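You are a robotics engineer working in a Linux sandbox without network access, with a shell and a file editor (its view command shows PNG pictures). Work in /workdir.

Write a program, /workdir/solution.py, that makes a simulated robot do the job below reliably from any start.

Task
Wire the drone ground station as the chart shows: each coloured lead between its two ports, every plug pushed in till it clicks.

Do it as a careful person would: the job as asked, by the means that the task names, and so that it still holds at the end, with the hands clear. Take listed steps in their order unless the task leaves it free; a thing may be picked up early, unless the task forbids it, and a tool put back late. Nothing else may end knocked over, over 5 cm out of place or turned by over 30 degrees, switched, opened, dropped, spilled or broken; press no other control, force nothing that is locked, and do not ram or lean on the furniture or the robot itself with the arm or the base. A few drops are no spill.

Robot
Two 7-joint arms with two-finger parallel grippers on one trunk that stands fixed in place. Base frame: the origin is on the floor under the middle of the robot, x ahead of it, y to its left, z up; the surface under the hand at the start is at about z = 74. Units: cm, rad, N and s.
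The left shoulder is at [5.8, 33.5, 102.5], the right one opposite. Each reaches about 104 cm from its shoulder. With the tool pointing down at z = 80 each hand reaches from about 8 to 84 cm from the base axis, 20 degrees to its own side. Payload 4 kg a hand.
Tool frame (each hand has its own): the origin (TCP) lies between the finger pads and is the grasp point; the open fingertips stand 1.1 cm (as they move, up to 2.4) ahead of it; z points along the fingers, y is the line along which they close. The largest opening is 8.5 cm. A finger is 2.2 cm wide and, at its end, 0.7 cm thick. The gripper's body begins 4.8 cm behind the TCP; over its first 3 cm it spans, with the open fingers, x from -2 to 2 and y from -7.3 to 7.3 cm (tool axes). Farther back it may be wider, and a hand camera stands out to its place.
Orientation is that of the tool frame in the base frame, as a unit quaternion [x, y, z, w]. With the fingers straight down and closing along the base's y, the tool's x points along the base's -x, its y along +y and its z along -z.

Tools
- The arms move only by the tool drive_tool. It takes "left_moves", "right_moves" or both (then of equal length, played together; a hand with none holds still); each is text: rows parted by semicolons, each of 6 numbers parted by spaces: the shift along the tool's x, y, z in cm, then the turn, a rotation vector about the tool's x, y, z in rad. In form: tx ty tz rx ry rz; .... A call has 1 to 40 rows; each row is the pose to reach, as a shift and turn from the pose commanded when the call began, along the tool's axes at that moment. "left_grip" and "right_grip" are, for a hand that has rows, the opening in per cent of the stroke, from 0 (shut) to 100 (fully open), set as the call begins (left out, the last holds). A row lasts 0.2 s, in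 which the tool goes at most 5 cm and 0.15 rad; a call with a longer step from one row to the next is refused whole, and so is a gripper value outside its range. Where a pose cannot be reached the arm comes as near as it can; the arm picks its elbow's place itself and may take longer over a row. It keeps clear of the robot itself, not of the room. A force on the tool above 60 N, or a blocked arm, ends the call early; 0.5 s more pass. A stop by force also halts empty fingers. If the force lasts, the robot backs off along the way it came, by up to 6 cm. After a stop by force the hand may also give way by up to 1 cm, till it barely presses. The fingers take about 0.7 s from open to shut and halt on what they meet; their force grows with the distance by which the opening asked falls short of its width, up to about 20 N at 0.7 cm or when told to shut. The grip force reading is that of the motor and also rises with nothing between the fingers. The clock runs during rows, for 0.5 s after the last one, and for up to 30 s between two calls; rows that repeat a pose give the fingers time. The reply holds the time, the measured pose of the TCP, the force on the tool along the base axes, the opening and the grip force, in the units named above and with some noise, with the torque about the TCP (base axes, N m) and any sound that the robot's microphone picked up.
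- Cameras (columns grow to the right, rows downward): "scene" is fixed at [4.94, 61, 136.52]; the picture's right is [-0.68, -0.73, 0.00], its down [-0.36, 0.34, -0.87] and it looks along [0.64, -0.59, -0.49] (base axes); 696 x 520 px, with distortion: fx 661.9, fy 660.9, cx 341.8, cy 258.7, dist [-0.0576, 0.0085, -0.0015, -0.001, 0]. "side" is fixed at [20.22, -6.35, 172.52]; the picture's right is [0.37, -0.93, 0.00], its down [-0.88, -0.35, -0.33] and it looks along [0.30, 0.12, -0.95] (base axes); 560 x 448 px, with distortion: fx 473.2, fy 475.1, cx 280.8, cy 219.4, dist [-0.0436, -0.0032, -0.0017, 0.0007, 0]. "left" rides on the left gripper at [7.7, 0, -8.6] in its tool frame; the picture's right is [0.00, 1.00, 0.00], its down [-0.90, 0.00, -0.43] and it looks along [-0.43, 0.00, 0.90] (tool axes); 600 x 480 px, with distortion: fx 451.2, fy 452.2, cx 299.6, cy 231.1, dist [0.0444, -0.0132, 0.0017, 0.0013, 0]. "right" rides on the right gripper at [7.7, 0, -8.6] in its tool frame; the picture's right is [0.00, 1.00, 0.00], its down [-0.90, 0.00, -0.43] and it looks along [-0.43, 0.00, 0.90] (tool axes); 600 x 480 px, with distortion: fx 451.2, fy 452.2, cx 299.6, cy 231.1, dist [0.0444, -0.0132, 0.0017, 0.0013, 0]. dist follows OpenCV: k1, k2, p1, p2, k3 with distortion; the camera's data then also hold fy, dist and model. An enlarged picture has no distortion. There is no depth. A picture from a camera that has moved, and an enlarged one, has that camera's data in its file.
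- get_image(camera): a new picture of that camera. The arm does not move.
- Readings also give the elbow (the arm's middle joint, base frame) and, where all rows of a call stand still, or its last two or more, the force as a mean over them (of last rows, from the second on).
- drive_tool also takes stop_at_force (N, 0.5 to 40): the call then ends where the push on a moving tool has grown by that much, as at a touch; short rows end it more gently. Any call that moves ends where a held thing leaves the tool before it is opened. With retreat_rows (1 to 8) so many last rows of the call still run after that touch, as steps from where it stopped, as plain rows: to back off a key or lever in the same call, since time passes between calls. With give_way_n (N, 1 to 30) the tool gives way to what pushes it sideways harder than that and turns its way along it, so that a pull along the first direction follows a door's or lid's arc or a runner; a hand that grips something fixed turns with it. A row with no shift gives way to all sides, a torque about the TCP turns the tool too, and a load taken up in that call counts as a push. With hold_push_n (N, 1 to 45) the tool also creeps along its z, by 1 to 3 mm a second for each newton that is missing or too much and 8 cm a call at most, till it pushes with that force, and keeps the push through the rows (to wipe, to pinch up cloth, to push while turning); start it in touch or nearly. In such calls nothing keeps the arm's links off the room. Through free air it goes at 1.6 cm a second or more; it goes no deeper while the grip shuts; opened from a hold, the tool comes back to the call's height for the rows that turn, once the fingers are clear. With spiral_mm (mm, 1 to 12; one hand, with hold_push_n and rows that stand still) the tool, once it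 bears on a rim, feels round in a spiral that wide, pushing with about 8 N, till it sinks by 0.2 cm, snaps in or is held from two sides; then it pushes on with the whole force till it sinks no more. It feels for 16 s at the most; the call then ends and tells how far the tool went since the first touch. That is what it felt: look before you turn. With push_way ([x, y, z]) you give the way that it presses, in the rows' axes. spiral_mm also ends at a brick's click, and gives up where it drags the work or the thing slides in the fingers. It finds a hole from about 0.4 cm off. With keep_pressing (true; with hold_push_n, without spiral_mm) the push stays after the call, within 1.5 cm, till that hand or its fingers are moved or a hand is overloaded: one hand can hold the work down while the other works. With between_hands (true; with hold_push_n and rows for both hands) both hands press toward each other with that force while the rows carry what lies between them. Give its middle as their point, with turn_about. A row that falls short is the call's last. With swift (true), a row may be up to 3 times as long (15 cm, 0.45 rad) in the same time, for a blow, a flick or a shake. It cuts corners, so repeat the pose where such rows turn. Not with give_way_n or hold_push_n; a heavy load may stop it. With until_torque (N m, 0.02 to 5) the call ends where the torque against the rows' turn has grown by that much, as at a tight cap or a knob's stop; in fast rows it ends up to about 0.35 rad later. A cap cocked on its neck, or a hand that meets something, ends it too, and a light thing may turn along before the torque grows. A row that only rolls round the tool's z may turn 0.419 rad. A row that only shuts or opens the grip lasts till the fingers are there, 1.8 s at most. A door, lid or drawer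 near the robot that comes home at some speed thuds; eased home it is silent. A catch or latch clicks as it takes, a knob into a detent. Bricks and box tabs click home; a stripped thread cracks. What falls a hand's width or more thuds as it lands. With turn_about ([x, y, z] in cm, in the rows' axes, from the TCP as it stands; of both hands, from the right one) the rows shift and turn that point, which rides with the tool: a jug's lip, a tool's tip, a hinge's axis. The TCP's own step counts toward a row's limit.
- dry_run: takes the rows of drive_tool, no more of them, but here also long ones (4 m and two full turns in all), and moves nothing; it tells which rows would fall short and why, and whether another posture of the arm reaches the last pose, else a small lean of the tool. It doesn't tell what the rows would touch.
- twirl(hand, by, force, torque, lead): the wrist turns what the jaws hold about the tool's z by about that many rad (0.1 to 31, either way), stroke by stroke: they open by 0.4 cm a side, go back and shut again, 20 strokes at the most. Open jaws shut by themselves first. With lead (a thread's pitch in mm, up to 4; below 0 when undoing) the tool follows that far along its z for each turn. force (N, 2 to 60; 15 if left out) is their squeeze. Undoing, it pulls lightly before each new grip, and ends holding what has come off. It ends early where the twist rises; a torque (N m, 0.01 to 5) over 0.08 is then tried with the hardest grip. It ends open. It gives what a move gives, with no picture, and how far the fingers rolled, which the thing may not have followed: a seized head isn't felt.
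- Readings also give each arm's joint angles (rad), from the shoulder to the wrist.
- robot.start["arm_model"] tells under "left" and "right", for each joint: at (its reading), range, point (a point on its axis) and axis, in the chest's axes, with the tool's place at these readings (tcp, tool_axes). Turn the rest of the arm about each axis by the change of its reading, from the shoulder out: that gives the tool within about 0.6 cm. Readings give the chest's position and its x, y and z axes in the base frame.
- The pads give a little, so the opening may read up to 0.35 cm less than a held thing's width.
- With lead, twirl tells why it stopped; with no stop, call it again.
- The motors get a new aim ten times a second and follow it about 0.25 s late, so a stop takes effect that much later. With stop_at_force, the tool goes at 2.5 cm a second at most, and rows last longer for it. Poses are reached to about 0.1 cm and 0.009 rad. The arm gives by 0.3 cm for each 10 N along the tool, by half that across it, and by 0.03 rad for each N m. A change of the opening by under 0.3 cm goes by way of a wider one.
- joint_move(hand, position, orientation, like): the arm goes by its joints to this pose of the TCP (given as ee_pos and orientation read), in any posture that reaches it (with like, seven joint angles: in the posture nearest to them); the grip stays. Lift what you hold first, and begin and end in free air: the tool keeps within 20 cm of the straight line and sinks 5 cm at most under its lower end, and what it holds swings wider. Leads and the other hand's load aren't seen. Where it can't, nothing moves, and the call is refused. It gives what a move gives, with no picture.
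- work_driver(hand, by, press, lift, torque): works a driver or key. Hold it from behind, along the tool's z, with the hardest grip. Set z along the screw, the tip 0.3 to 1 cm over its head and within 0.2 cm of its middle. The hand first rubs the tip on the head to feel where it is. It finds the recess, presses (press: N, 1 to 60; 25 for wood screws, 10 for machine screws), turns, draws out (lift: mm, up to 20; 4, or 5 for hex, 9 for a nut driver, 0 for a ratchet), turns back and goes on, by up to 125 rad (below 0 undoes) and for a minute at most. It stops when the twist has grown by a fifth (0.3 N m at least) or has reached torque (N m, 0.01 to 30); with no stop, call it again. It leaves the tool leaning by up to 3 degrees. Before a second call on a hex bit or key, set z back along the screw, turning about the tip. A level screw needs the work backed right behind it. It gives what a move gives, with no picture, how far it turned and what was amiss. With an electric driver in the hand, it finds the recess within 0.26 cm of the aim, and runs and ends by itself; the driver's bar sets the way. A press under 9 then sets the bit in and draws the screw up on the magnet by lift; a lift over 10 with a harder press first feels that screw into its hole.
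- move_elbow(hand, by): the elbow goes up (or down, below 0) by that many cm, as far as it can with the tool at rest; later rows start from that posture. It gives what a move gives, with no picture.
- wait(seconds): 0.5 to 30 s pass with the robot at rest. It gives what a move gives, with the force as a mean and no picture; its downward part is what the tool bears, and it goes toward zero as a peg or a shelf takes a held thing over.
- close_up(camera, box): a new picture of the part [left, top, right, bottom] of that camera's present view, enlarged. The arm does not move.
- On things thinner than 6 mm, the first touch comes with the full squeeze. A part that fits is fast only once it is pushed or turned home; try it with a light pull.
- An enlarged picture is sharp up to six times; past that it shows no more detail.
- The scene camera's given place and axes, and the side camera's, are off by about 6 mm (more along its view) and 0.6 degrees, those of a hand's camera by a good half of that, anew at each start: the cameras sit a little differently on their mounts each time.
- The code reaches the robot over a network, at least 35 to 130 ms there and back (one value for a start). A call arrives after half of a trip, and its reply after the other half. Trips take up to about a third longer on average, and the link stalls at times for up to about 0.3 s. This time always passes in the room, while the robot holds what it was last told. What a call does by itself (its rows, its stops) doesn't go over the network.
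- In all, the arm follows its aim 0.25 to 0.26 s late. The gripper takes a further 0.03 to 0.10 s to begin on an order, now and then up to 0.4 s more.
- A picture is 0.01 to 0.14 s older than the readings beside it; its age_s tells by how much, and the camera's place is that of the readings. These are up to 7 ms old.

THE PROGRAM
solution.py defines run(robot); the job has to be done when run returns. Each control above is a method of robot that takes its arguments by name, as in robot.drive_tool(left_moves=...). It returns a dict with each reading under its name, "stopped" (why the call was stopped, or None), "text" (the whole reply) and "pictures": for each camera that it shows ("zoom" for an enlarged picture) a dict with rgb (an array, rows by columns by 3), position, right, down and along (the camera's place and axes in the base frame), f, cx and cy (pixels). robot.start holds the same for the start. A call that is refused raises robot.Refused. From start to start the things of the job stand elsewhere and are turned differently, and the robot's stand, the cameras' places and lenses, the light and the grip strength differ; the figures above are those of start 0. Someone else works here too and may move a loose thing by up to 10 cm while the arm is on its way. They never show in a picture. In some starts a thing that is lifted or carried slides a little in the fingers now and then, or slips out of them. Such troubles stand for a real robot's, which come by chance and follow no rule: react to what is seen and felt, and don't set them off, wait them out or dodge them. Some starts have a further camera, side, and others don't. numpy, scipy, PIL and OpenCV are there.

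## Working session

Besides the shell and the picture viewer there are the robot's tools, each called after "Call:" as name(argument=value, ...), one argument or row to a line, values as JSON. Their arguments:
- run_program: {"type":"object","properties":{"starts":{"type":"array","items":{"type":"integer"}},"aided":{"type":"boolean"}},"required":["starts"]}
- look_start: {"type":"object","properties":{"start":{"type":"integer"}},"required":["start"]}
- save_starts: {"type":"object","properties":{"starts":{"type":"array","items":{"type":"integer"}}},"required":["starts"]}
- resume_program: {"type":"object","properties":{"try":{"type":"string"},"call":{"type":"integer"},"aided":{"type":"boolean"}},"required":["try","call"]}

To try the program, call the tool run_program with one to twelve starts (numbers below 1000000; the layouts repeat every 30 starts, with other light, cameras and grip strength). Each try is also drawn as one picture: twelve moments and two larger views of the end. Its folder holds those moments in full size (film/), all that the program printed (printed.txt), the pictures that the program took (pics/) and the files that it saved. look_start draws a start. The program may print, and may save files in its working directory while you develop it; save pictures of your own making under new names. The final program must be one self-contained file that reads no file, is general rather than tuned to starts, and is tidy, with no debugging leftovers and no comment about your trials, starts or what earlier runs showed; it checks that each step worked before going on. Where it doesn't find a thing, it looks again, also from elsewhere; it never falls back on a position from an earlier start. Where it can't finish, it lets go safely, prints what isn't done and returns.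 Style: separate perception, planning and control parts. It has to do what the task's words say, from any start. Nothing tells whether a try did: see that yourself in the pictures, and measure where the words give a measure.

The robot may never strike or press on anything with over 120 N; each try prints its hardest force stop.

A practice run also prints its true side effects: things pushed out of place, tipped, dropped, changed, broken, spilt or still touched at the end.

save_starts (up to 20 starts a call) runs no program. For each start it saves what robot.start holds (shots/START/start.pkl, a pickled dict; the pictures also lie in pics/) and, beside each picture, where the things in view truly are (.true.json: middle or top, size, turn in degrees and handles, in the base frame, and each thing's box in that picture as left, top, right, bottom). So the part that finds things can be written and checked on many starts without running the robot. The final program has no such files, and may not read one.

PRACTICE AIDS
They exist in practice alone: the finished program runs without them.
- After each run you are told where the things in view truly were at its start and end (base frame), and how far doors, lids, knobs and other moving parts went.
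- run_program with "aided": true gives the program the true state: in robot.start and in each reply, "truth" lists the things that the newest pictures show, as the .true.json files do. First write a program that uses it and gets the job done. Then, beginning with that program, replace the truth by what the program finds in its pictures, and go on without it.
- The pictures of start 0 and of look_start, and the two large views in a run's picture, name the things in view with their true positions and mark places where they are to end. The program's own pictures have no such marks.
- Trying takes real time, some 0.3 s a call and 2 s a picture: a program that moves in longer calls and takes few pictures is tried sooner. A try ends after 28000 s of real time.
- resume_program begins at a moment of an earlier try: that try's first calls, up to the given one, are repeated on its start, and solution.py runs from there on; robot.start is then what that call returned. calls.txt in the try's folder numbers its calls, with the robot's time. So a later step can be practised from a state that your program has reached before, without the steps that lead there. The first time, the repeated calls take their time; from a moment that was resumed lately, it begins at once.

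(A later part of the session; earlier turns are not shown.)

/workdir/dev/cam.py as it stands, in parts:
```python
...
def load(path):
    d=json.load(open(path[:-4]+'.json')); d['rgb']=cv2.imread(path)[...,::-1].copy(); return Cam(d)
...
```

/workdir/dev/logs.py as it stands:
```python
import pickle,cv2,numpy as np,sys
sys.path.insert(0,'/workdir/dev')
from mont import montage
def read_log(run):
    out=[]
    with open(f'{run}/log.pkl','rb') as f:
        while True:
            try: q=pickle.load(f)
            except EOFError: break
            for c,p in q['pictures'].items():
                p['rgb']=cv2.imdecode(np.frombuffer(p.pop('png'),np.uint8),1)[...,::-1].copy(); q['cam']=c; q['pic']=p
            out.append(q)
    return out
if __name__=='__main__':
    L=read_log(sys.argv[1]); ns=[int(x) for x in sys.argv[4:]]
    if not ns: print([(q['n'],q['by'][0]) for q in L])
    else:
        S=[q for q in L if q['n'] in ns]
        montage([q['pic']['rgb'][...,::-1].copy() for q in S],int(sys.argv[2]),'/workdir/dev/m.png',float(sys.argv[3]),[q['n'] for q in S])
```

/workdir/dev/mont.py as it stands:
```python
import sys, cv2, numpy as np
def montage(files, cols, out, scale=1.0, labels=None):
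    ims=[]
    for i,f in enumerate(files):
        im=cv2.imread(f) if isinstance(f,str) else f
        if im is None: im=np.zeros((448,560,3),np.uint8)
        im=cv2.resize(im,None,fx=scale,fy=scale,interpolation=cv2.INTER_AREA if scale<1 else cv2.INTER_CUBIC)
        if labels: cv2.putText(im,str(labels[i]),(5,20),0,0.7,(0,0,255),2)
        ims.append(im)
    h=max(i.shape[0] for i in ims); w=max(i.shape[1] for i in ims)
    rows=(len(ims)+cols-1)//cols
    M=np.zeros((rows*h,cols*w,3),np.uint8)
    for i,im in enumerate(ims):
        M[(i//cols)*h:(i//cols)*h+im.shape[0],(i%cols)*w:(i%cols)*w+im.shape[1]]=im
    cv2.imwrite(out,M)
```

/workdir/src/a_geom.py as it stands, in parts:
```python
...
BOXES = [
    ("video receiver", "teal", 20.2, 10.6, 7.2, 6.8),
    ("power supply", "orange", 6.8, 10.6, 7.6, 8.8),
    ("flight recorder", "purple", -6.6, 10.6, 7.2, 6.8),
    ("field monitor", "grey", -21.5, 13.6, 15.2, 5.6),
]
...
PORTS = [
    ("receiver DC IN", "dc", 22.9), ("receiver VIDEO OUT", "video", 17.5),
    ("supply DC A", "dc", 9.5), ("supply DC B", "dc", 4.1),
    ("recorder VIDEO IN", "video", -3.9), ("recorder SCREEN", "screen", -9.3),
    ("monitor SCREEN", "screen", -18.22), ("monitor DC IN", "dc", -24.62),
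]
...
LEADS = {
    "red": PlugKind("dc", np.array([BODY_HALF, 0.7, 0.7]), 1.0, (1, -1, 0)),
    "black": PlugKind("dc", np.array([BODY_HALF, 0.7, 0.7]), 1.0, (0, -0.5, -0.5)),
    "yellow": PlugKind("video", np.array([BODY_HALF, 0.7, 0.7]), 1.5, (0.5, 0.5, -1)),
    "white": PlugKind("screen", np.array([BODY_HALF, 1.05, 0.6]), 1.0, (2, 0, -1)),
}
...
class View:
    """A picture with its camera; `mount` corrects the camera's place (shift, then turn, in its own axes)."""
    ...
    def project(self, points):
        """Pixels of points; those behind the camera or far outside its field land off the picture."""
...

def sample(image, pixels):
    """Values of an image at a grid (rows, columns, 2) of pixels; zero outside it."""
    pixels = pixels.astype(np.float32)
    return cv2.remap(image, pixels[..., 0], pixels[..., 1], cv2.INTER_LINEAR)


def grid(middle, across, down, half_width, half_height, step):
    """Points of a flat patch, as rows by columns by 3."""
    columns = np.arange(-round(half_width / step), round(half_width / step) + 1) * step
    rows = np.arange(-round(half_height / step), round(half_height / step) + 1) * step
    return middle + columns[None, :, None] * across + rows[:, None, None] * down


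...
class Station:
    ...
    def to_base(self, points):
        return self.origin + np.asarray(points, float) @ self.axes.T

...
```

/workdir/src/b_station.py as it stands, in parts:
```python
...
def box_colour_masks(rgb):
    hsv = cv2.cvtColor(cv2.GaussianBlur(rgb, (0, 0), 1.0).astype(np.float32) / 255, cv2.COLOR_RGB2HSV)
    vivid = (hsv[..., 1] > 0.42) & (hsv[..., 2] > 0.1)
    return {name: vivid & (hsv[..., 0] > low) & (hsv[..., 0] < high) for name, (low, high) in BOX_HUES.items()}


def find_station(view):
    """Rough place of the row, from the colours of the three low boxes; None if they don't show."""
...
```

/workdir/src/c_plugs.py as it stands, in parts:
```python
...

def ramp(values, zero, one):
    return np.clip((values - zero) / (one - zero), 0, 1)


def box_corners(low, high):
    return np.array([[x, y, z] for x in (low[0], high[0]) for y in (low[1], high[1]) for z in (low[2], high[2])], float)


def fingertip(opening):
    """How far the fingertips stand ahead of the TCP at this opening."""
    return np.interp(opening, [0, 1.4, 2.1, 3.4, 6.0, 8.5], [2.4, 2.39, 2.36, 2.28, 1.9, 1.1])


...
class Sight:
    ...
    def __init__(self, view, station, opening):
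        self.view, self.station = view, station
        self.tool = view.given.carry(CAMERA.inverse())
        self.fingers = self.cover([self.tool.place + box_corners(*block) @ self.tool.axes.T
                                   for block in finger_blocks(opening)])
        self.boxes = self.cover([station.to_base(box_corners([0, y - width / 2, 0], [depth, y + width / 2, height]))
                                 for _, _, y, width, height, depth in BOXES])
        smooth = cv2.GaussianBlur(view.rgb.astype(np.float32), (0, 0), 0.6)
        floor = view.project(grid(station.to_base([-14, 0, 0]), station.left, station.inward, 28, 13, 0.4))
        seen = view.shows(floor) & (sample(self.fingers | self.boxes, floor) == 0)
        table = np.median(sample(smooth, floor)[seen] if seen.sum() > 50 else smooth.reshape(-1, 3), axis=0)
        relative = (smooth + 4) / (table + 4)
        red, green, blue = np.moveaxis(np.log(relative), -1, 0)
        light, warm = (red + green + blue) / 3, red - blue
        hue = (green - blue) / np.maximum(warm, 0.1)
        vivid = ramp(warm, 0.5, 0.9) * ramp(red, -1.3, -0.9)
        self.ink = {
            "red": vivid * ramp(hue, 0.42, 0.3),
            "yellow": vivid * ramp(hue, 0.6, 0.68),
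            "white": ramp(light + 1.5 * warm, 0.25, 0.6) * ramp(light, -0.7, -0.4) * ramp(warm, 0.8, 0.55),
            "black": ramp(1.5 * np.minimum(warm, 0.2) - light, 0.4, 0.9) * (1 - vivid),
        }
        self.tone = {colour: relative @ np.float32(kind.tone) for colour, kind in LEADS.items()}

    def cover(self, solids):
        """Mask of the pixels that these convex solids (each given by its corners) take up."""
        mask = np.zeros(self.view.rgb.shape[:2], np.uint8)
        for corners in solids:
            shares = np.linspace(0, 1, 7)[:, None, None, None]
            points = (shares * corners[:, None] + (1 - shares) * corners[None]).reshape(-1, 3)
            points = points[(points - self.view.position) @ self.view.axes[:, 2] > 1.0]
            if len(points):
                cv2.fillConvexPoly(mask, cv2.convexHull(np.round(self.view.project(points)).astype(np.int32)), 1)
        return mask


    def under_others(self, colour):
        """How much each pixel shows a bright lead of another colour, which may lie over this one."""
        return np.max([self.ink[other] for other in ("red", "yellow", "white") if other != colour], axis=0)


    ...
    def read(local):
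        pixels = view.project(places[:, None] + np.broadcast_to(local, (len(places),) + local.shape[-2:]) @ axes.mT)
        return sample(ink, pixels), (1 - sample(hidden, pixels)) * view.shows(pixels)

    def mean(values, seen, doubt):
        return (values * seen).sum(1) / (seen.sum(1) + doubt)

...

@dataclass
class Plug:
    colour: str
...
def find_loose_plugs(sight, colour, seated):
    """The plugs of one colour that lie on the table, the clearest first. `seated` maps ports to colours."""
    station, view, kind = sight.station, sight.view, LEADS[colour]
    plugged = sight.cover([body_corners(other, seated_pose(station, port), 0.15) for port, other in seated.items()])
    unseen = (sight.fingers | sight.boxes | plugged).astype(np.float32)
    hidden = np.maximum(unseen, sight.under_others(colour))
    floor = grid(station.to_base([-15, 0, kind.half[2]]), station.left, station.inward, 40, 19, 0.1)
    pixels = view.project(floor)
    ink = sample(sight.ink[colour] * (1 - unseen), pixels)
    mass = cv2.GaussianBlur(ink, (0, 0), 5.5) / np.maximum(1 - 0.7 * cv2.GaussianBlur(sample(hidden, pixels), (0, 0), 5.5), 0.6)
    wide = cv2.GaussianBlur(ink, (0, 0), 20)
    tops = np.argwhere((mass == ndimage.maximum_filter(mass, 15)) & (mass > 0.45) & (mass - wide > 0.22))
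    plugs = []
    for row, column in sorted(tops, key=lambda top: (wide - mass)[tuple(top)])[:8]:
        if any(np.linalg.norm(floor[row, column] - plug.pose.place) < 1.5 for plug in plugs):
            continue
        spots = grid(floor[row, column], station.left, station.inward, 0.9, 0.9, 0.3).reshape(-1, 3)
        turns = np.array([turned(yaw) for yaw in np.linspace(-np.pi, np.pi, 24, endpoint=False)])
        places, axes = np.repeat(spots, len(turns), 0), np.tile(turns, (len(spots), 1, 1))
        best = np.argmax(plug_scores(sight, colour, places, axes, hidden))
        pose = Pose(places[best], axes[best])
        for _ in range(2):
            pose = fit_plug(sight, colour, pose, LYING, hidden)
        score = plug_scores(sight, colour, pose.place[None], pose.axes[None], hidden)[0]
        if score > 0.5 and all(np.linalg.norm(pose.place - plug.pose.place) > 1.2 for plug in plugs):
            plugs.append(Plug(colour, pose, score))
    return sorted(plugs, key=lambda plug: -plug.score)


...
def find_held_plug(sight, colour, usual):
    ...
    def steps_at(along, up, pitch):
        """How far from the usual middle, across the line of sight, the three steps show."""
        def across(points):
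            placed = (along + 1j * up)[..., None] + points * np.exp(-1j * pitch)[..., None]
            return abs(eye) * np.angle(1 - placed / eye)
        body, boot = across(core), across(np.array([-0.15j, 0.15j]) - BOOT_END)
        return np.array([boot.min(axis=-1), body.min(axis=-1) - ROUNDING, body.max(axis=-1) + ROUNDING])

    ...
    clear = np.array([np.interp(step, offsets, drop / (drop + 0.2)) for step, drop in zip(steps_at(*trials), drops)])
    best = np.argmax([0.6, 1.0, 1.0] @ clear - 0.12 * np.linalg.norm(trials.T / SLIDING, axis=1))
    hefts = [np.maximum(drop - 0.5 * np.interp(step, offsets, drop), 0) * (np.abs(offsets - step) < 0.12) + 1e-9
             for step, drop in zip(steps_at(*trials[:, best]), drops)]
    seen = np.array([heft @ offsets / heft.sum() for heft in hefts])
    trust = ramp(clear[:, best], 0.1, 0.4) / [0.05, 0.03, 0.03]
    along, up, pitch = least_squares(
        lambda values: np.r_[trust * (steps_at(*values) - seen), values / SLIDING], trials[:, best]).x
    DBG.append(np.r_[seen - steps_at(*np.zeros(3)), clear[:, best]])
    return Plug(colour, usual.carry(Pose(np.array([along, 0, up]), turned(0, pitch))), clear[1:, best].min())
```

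```bash
cd /workdir; sed -n '1p;6p;15p;28p;270p' runs/009_start0/dry.txt | cut -c1-900; ls runs/009_start0/pics; cut -d' ' -f6- runs/009_start0/dry.txt | sed 's/[0-9.]\+/N/g' | sort | uniq -c | sort -rn | cut -c1-600 | head; python3 - <<'EOF'
import sys; sys.path.insert(0,'dev')
from mont import montage
import glob
montage(sorted(glob.glob('runs/009_start0/pics/*left.png'))[-2:],2,'dev/m.png',1.0)
EOF
```

```text
left 32 25 0 -150 {'stopped': None, 'text': 'left hand would fall short: row 1, 2 (row 1: joint 6, 7 at its end (1 is at the shoulder); short by 13.0 cm and 0.925 rad; another posture of the arm reaches the last pose)', 'left hand would fall short': 'row 1, 2 (row 1: joint 6, 7 at its end (1 is at the shoulder); short by 13.0 cm and 0.925 rad; another posture of the arm reaches the last pose)'}
left 32 25 0 0 {'stopped': None, 'text': 'every row is in reach', 'every row is in reach': ''}
left 32 25 0.2 -60 {'stopped': None, 'text': 'every row is in reach', 'every row is in reach': ''}
left 32 25 0.45 0 {'stopped': None, 'text': 'left hand would fall short: row 1, 2 (row 1: joint 4 at its end (1 is at the shoulder); short by 4.0 cm and 0.07 rad; no clear posture reaches the last pose from here; it does with the tool turned by [-0.332, 0.367, -0.157] rad about the base axes)', 'left hand would fall short': 'row 1, 2 (row 1: joint 4 at its end (1 is at the shoulder); short by 4.0 cm and 0.07 rad; no clear posture reaches the last pose from here; it does with the tool turned by [-0.332, 0.367, -0.157] rad about the base axes)'}
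left 60 -25 0 0 {'stopped': None, 'text': 'left hand would fall short: row 1, 2 (row 1: joint 4 at its end (1 is at the shoulder); short by 18.3 cm and 0.105 rad; no clear posture reaches the last pose from here; it does with the tool turned by [-0.367, -0.367, 0.0] rad about the base axes)', 'left hand would fall short': 'row 1, 2 (row 1: joint 4 at its end (1 is at the shoulder); short by 18.3 cm and 0.105 rad; no clear posture reaches the last pose from here; it does with the tool turned by [-0.367, -0.367, 0.0] rad about the base axes)'}
000_left.json
000_left.png
000_right.json
000_right.png
000_scene.json
000_scene.png
000_side.json
000_side.png
004_left.json
004_left.png
006_left.json
006_left.png
009_left.json
009_left.png
    367 {'stopped': None, 'text': 'every row is in reach', 'every row is in reach': ''}
     51 {'stopped': None, 'text': 'left hand would fall short: row N, N (row N: joint N, N at its end (N is at the shoulder); short by N cm and N rad; another posture of the arm reaches the last pose)', 'left hand would fall short': 'row N, N (row N: joint N, N at its end (N is at the shoulder); short by N cm and N rad; another posture of the arm reaches the last pose)'}
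     41 {'stopped': None, 'text': 'right hand would fall short: row N, N (row N: joint N, N at its end (N is at the shoulder); short by N cm and N rad; another posture of the arm reaches the last pose)', 'right hand would fall short': 'row N, N (row N: joint N, N at its end (N is at the shoulder); short by N cm and N rad; another posture of the arm reaches the last pose)'}
     24 {'stopped': None, 'text': 'right hand would fall short: row N, N (row N: joint N at its end (N is at the shoulder); short by N cm and N rad; another posture of the arm reaches the last pose)', 'right hand would fall short': 'row N, N (row N: joint N at its end (N is at the shoulder); short by N cm and N rad; another posture of the arm reaches the last pose)'}
     18 {'stopped': None, 'text': 'right hand would fall short: row N, N (row N: joint N at its end (N is at the shoulder); short by N cm and N rad; no clear posture reaches the last pose from here; it does with the tool turned by [N, -N, N] rad about the base axes)', 'right hand would fall short': 'row N, N (row N: joint N at its end (N is at the shoulder); short by N cm and N rad; no clear posture reaches the last pose from here; it does with the tool turned by [N, -N, N] rad about the base axes)'}
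     14 {'stopped': None, 'text': 'left hand would fall short: row N, N (row N: joint N at its end (N is at the shoulder); short by N cm and N rad; no clear posture reaches the last pose from here; it does with the tool turned by [-N, -N, N] rad about the base axes)', 'left hand would fall short': 'row N, N (row N: joint N at its end (N is at the shoulder); short by N cm and N rad; no clear posture reaches the last pose from here; it does with the tool turned by [-N, -N, N] rad about the base axes)'}
     14 {'stopped': None, 'text': 'left hand would fall short: row N, N (row N: joint N at its end (N is at the shoulder); short by N cm and N rad; another posture of the arm reaches the last pose)', 'left hand would fall short': 'row N, N (row N: joint N at its end (N is at the shoulder); short by N cm and N rad; another posture of the arm reaches the last pose)'}
     10 {'stopped': None, 'text': 'left hand would fall short: row N, N (row N: joint N at its end (N is at the shoulder); short by N cm and N rad; no clear posture reaches the last pose from here; it does with the tool turned by [-N, -N, -N] rad about the base axes)', 'left hand would fall short': 'row N, N (row N: joint N at its end (N is at the shoulder); short by N cm and N rad; no clear posture reaches the last pose from here; it does with the tool turned by [-N, -N, -N] rad about the base axes)'}
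      9 {'stopped': None, 'text': 'right hand would fall short: row N, N (row N: joint N at its end (N is at the shoulder); short by N cm and N rad; no clear posture reaches the last pose from here; it does with the tool turned by [N, -N, -N] rad about the base axes)', 'right hand would fall short': 'row N, N (row N: joint N at its end (N is at the shoulder); short by N cm and N rad; no clear posture reaches the last pose from here; it does with the tool turned by [N, -N, -N] rad about the base axes)'}
      7 {'stopped': None, 'text': 'left hand would fall short: row N, N (row N: joint N, N at its end (N is at the shoulder); short by N cm and N rad; no clear posture reaches the last pose from here; it does with the tool turned by [-N, -N, N] rad about the base axes)', 'left hand would fall short': 'row N, N (row N: joint N, N at its end (N is at the shoulder); short by N cm and N rad; no clear posture reaches the last pose from here; it does with the tool turned by [-N, -N, N] rad about the base axes)'}
```

View /workdir/dev/m.png

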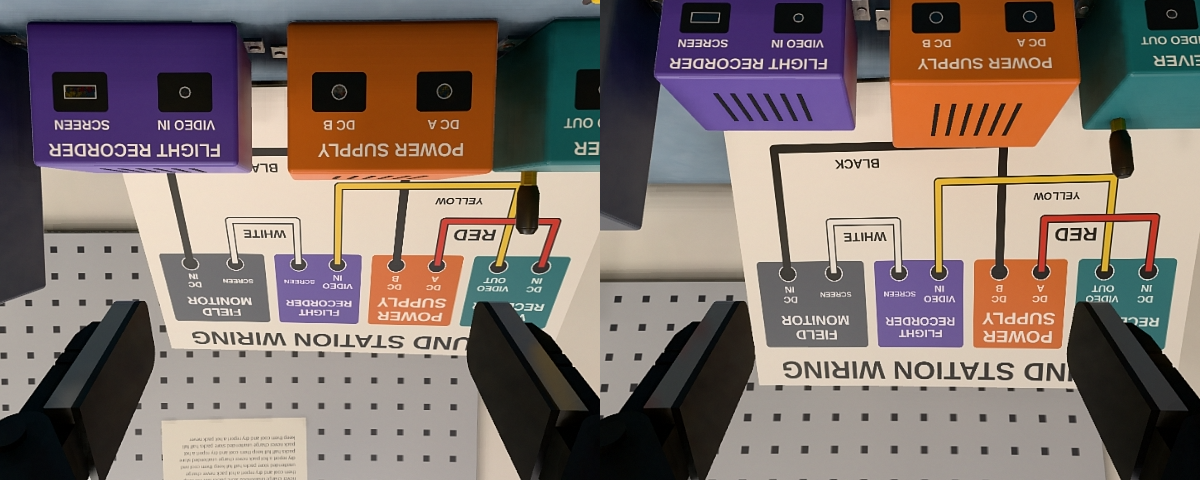

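```bash
cd /workdir; python3 - <<'EOF'
s=open('src/c_plugs.py').read()
s=s.replace("    DBG.append(np.r_[seen - steps_at(*np.zeros(3)), clear[:, best]])\n","")
s=s.replace("        return mask\n\n\n    def under_others","        return mask\n\n    def under_others")
open('src/c_plugs.py','w').write(s)
EOF
cat > src/b_wiring.py <<'EOF'


# ---------------------------------------------------------------- perception: the chart

CHART_MIDDLE, CHART_TILT = [19.0, 2.0, 14.0], 0.35


def wire_colour(red, green, blue):
    """The lead that a line on the chart stands for, from its colour as a share of the paper's."""
    if blue > 0.7:
        return "white"
    if red - blue < 0.25:
        return "black"
    return "yellow" if green > 0.55 * red else "red"


def read_chart(view, station):
    """The lead's colour for each port, from the lines that leave the chart's panels; None if that isn't clear."""
    upward = station.axes @ [np.sin(CHART_TILT), 0, np.cos(CHART_TILT)]
    pixels = view.project(grid(station.to_base(CHART_MIDDLE), -station.left, -upward, 40, 18, 0.1))
    chart = sample(view.rgb, pixels)
    free = sample(cv2.dilate(view.cover(station.box_solids()), np.ones((15, 15))), pixels) == 0
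    masks, panels = box_colour_masks(chart), []
    for _, colour, *_ in BOXES[:3]:
        mask = cv2.morphologyEx((masks[colour] & free).astype(np.uint8), cv2.MORPH_CLOSE, np.ones((5, 5)))
        outlines = cv2.findContours(cv2.morphologyEx(mask, cv2.MORPH_OPEN, np.ones((3, 3))),
                                    cv2.RETR_EXTERNAL, cv2.CHAIN_APPROX_NONE)[0]
        if not outlines:
            return None
        panels.append(cv2.convexHull(max(outlines, key=cv2.contourArea))[:, 0].astype(float))
    middles = np.array([cv2.minAreaRect(panel.astype(np.float32))[0] for panel in panels])
    pitch = np.linalg.norm(middles[2] - middles[0]) / 2
    if pitch < 40 or np.any(np.diff(middles[:, 0]) < 0.7 * pitch):
        return None
    down = (middles[2] - middles[0])[::-1] * [-1, 1] / (2 * pitch)
    feet = [middle + (((panel - middle) @ down).max() + 0.08 * pitch) * down for panel, middle in zip(panels, middles)]
    line = np.mean(feet, axis=0) + np.arange(-1.48, 2.5, 0.005)[:, None] * (feet[2] - feet[0]) / 2
    colours = sample(chart.astype(np.float32), line + np.arange(-2, 3)[:, None, None] * down).mean(axis=0)
    colours /= ndimage.percentile_filter(colours, 70, size=(120, 1)) + 1e-3
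    runs, count = ndimage.label(ndimage.binary_closing(colours.min(axis=1) < 0.75, np.ones(24)))
    wiring = [wire_colour(*colours[int(np.flatnonzero(runs == k + 1).mean())]) for k in range(count)]
    if count != len(PORTS) or any(wiring.count(colour) != 2 for colour in LEADS):
        return None
    return wiring if all(LEADS[colour].socket == port[1] for colour, port in zip(wiring, PORTS)) else None
EOF
python3 - <<'EOF'
s=open('/workdir/src/c_plugs.py').read()
a=s.index("    def cover(self, solids):"); b=s.index("    def under_others")
cover=s[a:b]; s=s[:a]+s[b:]
a=s.index("def ramp("); b=s.index("def fingertip")
helpers=s[a:b]; s=s[:a]+s[b:]
s=s.replace("self.fingers = self.cover(","self.fingers = view.cover(").replace("sight.cover(","view.cover(")
a=s.index("        self.boxes = "); b=s.index("        smooth =")
s=s[:a]+"        self.boxes = view.cover(station.box_solids())\n"+s[b:]
open('/workdir/src/c_plugs.py','w').write(s)
g=open('/workdir/src/a_geom.py').read()
g=g.replace("@dataclass\nclass Pose:",helpers+"@dataclass\nclass Pose:")
g=g.replace("\n\ndef sample(image","\n"+cover.replace("self.view.","self.").rstrip()+"\n\n\ndef sample(image")
g+='''
    def box_solids(self):
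        return [self.to_base(box_corners([0, y - width / 2, 0], [depth, y + width / 2, height]))
                for _, _, y, width, height, depth in BOXES]
'''
open('/workdir/src/a_geom.py','w').write(g)
EOF
cat > dev/t7.py <<'EOF'
exec(open('dev/lib.py').read())
from PIL import Image
def pic(p):
    j=json.load(open(p+'.json')); j['rgb']=np.array(Image.open(p+'.png').convert('RGB')); return j
d='runs/009_start0/pics/'
print(pic(d+'004_left').keys())
st=find_station(View(pic(d+'004_left'))); print(st.origin)
for n in ('006','009'): print(read_chart(View(pic(d+n+'_left')),st))
for k in range(30):
    S=pickle.load(open(f'shots/{k}/start.pkl','rb'))['pictures']
    st=None
    for c in ('side','scene','left','right'):
        if c in S and st is None: st=find_station(View(S[c]))
    print(k,st and st.origin.round(),{c:(lambda w:w and ''.join(x[0] for x in w))(read_chart(View(S[c]),st)) for c in ('side','scene') if c in S} if st else None)
EOF
python3 dev/t7.py
```

```text
dict_keys(['position', 'right', 'down', 'along', 'f', 'cx', 'cy', 'fy', 'dist', 'model', 'age_s', 'rgb'])
[63.9590364   3.52964895 74.        ]
None
None
0 [64.  3. 74.] {'side': None, 'scene': None}
1 [65.  0. 74.] {'side': None, 'scene': 'ryrbywwb'}
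2 [60.  8. 74.] {'side': None, 'scene': None}
3 [50. 14. 74.] {'side': 'ryrbywwb', 'scene': None}
4 [64. 13. 74.] {'side': None, 'scene': None}
5 [59.  8. 74.] {'side': 'ryrbywwb', 'scene': None}
6 [65.  7. 74.] {'side': None, 'scene': None}
7 [55. -9. 74.] {'side': None, 'scene': None}
8 [54. 15. 74.] {'side': None, 'scene': None}
9 [ 56. -10.  74.] {'side': None, 'scene': None}
10 [74. -5. 74.] {'side': None, 'scene': 'ryrbywwb'}
11 [59. -1. 74.] {'side': None, 'scene': None}
12 [60.  9. 74.] {'side': None, 'scene': None}
13 [58.  4. 74.] {'side': None, 'scene': None}
14 [65.  7. 74.] {'side': None, 'scene': 'ryrbywwb'}
15 [65.  4. 74.] {'side': 'ryrbywwb', 'scene': None}
16 [55.  8. 74.] {'side': None, 'scene': None}
17 [69.  2. 74.] {'side': None, 'scene': None}
18 [54.  3. 74.] {'side': None, 'scene': 'ryrbywwb'}
19 [59.  8. 74.] {'side': None, 'scene': 'ryrbywwb'}
20 [55.  6. 74.] {'side': None, 'scene': None}
21 [49.  2. 74.] {'side': None, 'scene': None}
22 [59.  9. 74.] {'side': None, 'scene': 'ryrbywwb'}
23 [59. 12. 74.] {'side': None, 'scene': 'ryrbywwb'}
24 [59.  2. 74.] {'side': None, 'scene': None}
25 [55. -2. 74.] {'side': 'ryrbywwb', 'scene': 'ryrbywwb'}
26 [64. -1. 74.] {'side': None, 'scene': 'ryrbywwb'}
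27 [54. -7. 74.] {'side': None, 'scene': 'ryrbywwb'}
28 [64.  9. 74.] {'side': None, 'scene': None}
29 [65. -5. 74.] {'side': None, 'scene': None}
```

```bash
cd /workdir; cat > dev/t7.py <<'EOF'
exec(open('dev/lib.py').read())
from PIL import Image
def pic(p):
    j=json.load(open(p+'.json')); j['rgb']=np.array(Image.open(p+'.png').convert('RGB')); return j
src=open('src/b_wiring.py').read().replace("    if count != len(PORTS)","    DBG.append((chart,line,wiring,free))\n    if count != len(PORTS)")
exec(src); DBG=[]
d='runs/009_start0/pics/'
st=find_station(View(pic(d+'004_left')))
for n in ('006','009'): print(read_chart(View(pic(d+n+'_left')),st))
for k in (0,2,4,6,8,10,12,13):
    S=pickle.load(open(f'shots/{k}/start.pkl','rb'))['pictures']
    st=None
    for c in ('side','scene','left','right'):
        if c in S and st is None: st=find_station(View(S[c]))
    read_chart(View(S['scene']),st)
ims=[]
for chart,line,w,free in DBG[:6]:
    print(w); im=chart[...,::-1].copy(); im[~free]//=2
    cv2.polylines(im,[line.astype(np.int32)],False,(0,255,0),1); ims.append(im)
montage(ims,2,'dev/m.png',0.8)
EOF
python3 dev/t7.py
```

```text
None
None
['red', 'yellow', 'red', 'black', 'black', 'yellow', 'black', 'yellow', 'black']
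['red', 'yellow', 'red', 'black', 'yellow', 'white', 'white']
['red', 'yellow', 'red', 'black', 'yellow', 'white', 'white']
['red', 'yellow', 'red', 'black', 'yellow', 'black']
['red', 'yellow', 'red', 'black', 'yellow', 'white', 'white', 'black']
['red', 'yellow', 'red', 'black', 'yellow', 'black']
```

View /workdir/dev/m.png

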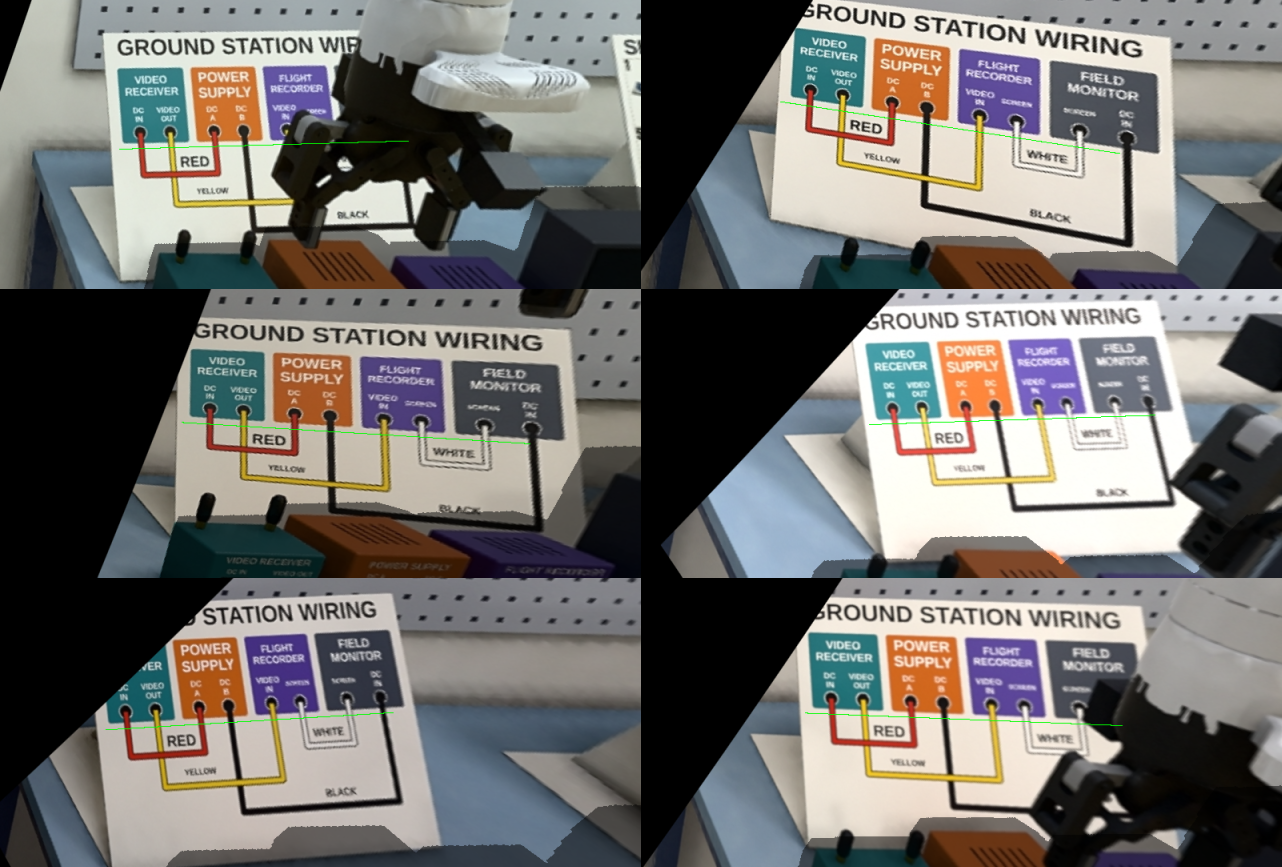

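```bash
cd /workdir; python3 - <<'EOF'
s=open('src/b_wiring.py').read()
s=s.replace('''    free = sample(cv2.dilate(view.cover(station.box_solids()), np.ones((15, 15))), pixels) == 0
''','''    boxes = sample(view.cover(station.box_solids()), pixels) > 0
''')
a=s.index("        mask = cv2.morphologyEx((masks"); b=s.index("    middles =")
s=s[:a]+'''        blobs, _ = ndimage.label(ndimage.binary_opening(masks[colour], np.ones((3, 3))))
        sizes = np.bincount(np.where(np.isin(blobs, blobs[boxes]), 0, blobs).ravel(), minlength=2)[1:]
        if sizes.max() < 500:
            return None
        panels.append(np.argwhere(blobs == 1 + np.argmax(sizes))[:, ::-1])
'''+s[b:]
s=s.replace("np.arange(-1.48, 2.5, 0.005)","np.arange(-1.48, 2.9, 0.005)").replace("colours.min(axis=1) < 0.75","colours.min(axis=1) < 0.85")
s=s.replace("for k in range(count)]\n    if count != len(PORTS) or any","for k in range(count)][:len(PORTS)]\n    if any")
open('src/b_wiring.py','w').write(s)
EOF
cat > dev/t7.py <<'EOF'
exec(open('dev/lib.py').read())
from PIL import Image
def pic(p):
    j=json.load(open(p+'.json')); j['rgb']=np.array(Image.open(p+'.png').convert('RGB')); return j
d='runs/009_start0/pics/'
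st=find_station(View(pic(d+'004_left')))
for n in ('006','009'): print(read_chart(View(pic(d+n+'_left')),st))
o=[]
for k in range(30):
    S=pickle.load(open(f'shots/{k}/start.pkl','rb'))['pictures']
    st=None
    for c in ('side','scene','left','right'):
        if c in S and st is None: st=find_station(View(S[c]))
    o+=[(lambda w:w and ''.join(x[0] for x in w))(read_chart(View(S[c]),st)) for c in ('side','scene') if c in S]
print(o)
EOF
python3 dev/t7.py
```

```text
None
None
['ryrbywwb', None, None, 'ryrbywwb', None, 'ryrbywwb', 'ryrbywwb', 'ryrbywwb', 'ryrbywwb', None, 'ryrbywwb', None, None, 'ryrbywwb', None, None, None, 'ryrbywwb', None, None, None, 'ryrbywwb', None, 'ryrbywwb', None, None, 'ryrbywwb', None, None, 'ryrbywwb', 'ryrbywwb', 'ryrbywwb', None, None, None, 'ryrbywwb', None, 'ryrbywwb', 'ryrbywwb', 'ryrbywwb', None, 'ryrbywwb', None, 'ryrbywwb', 'ryrbywwb', 'ryrbywwb', None, 'ryrbywwb', None, 'ryrbywwb', 'ryrbywwb', 'ryrbywwb', None, 'ryrbywwb', 'ryrbywwb', 'ryrbywwb', None, None, None, 'ryrbywwb']
```

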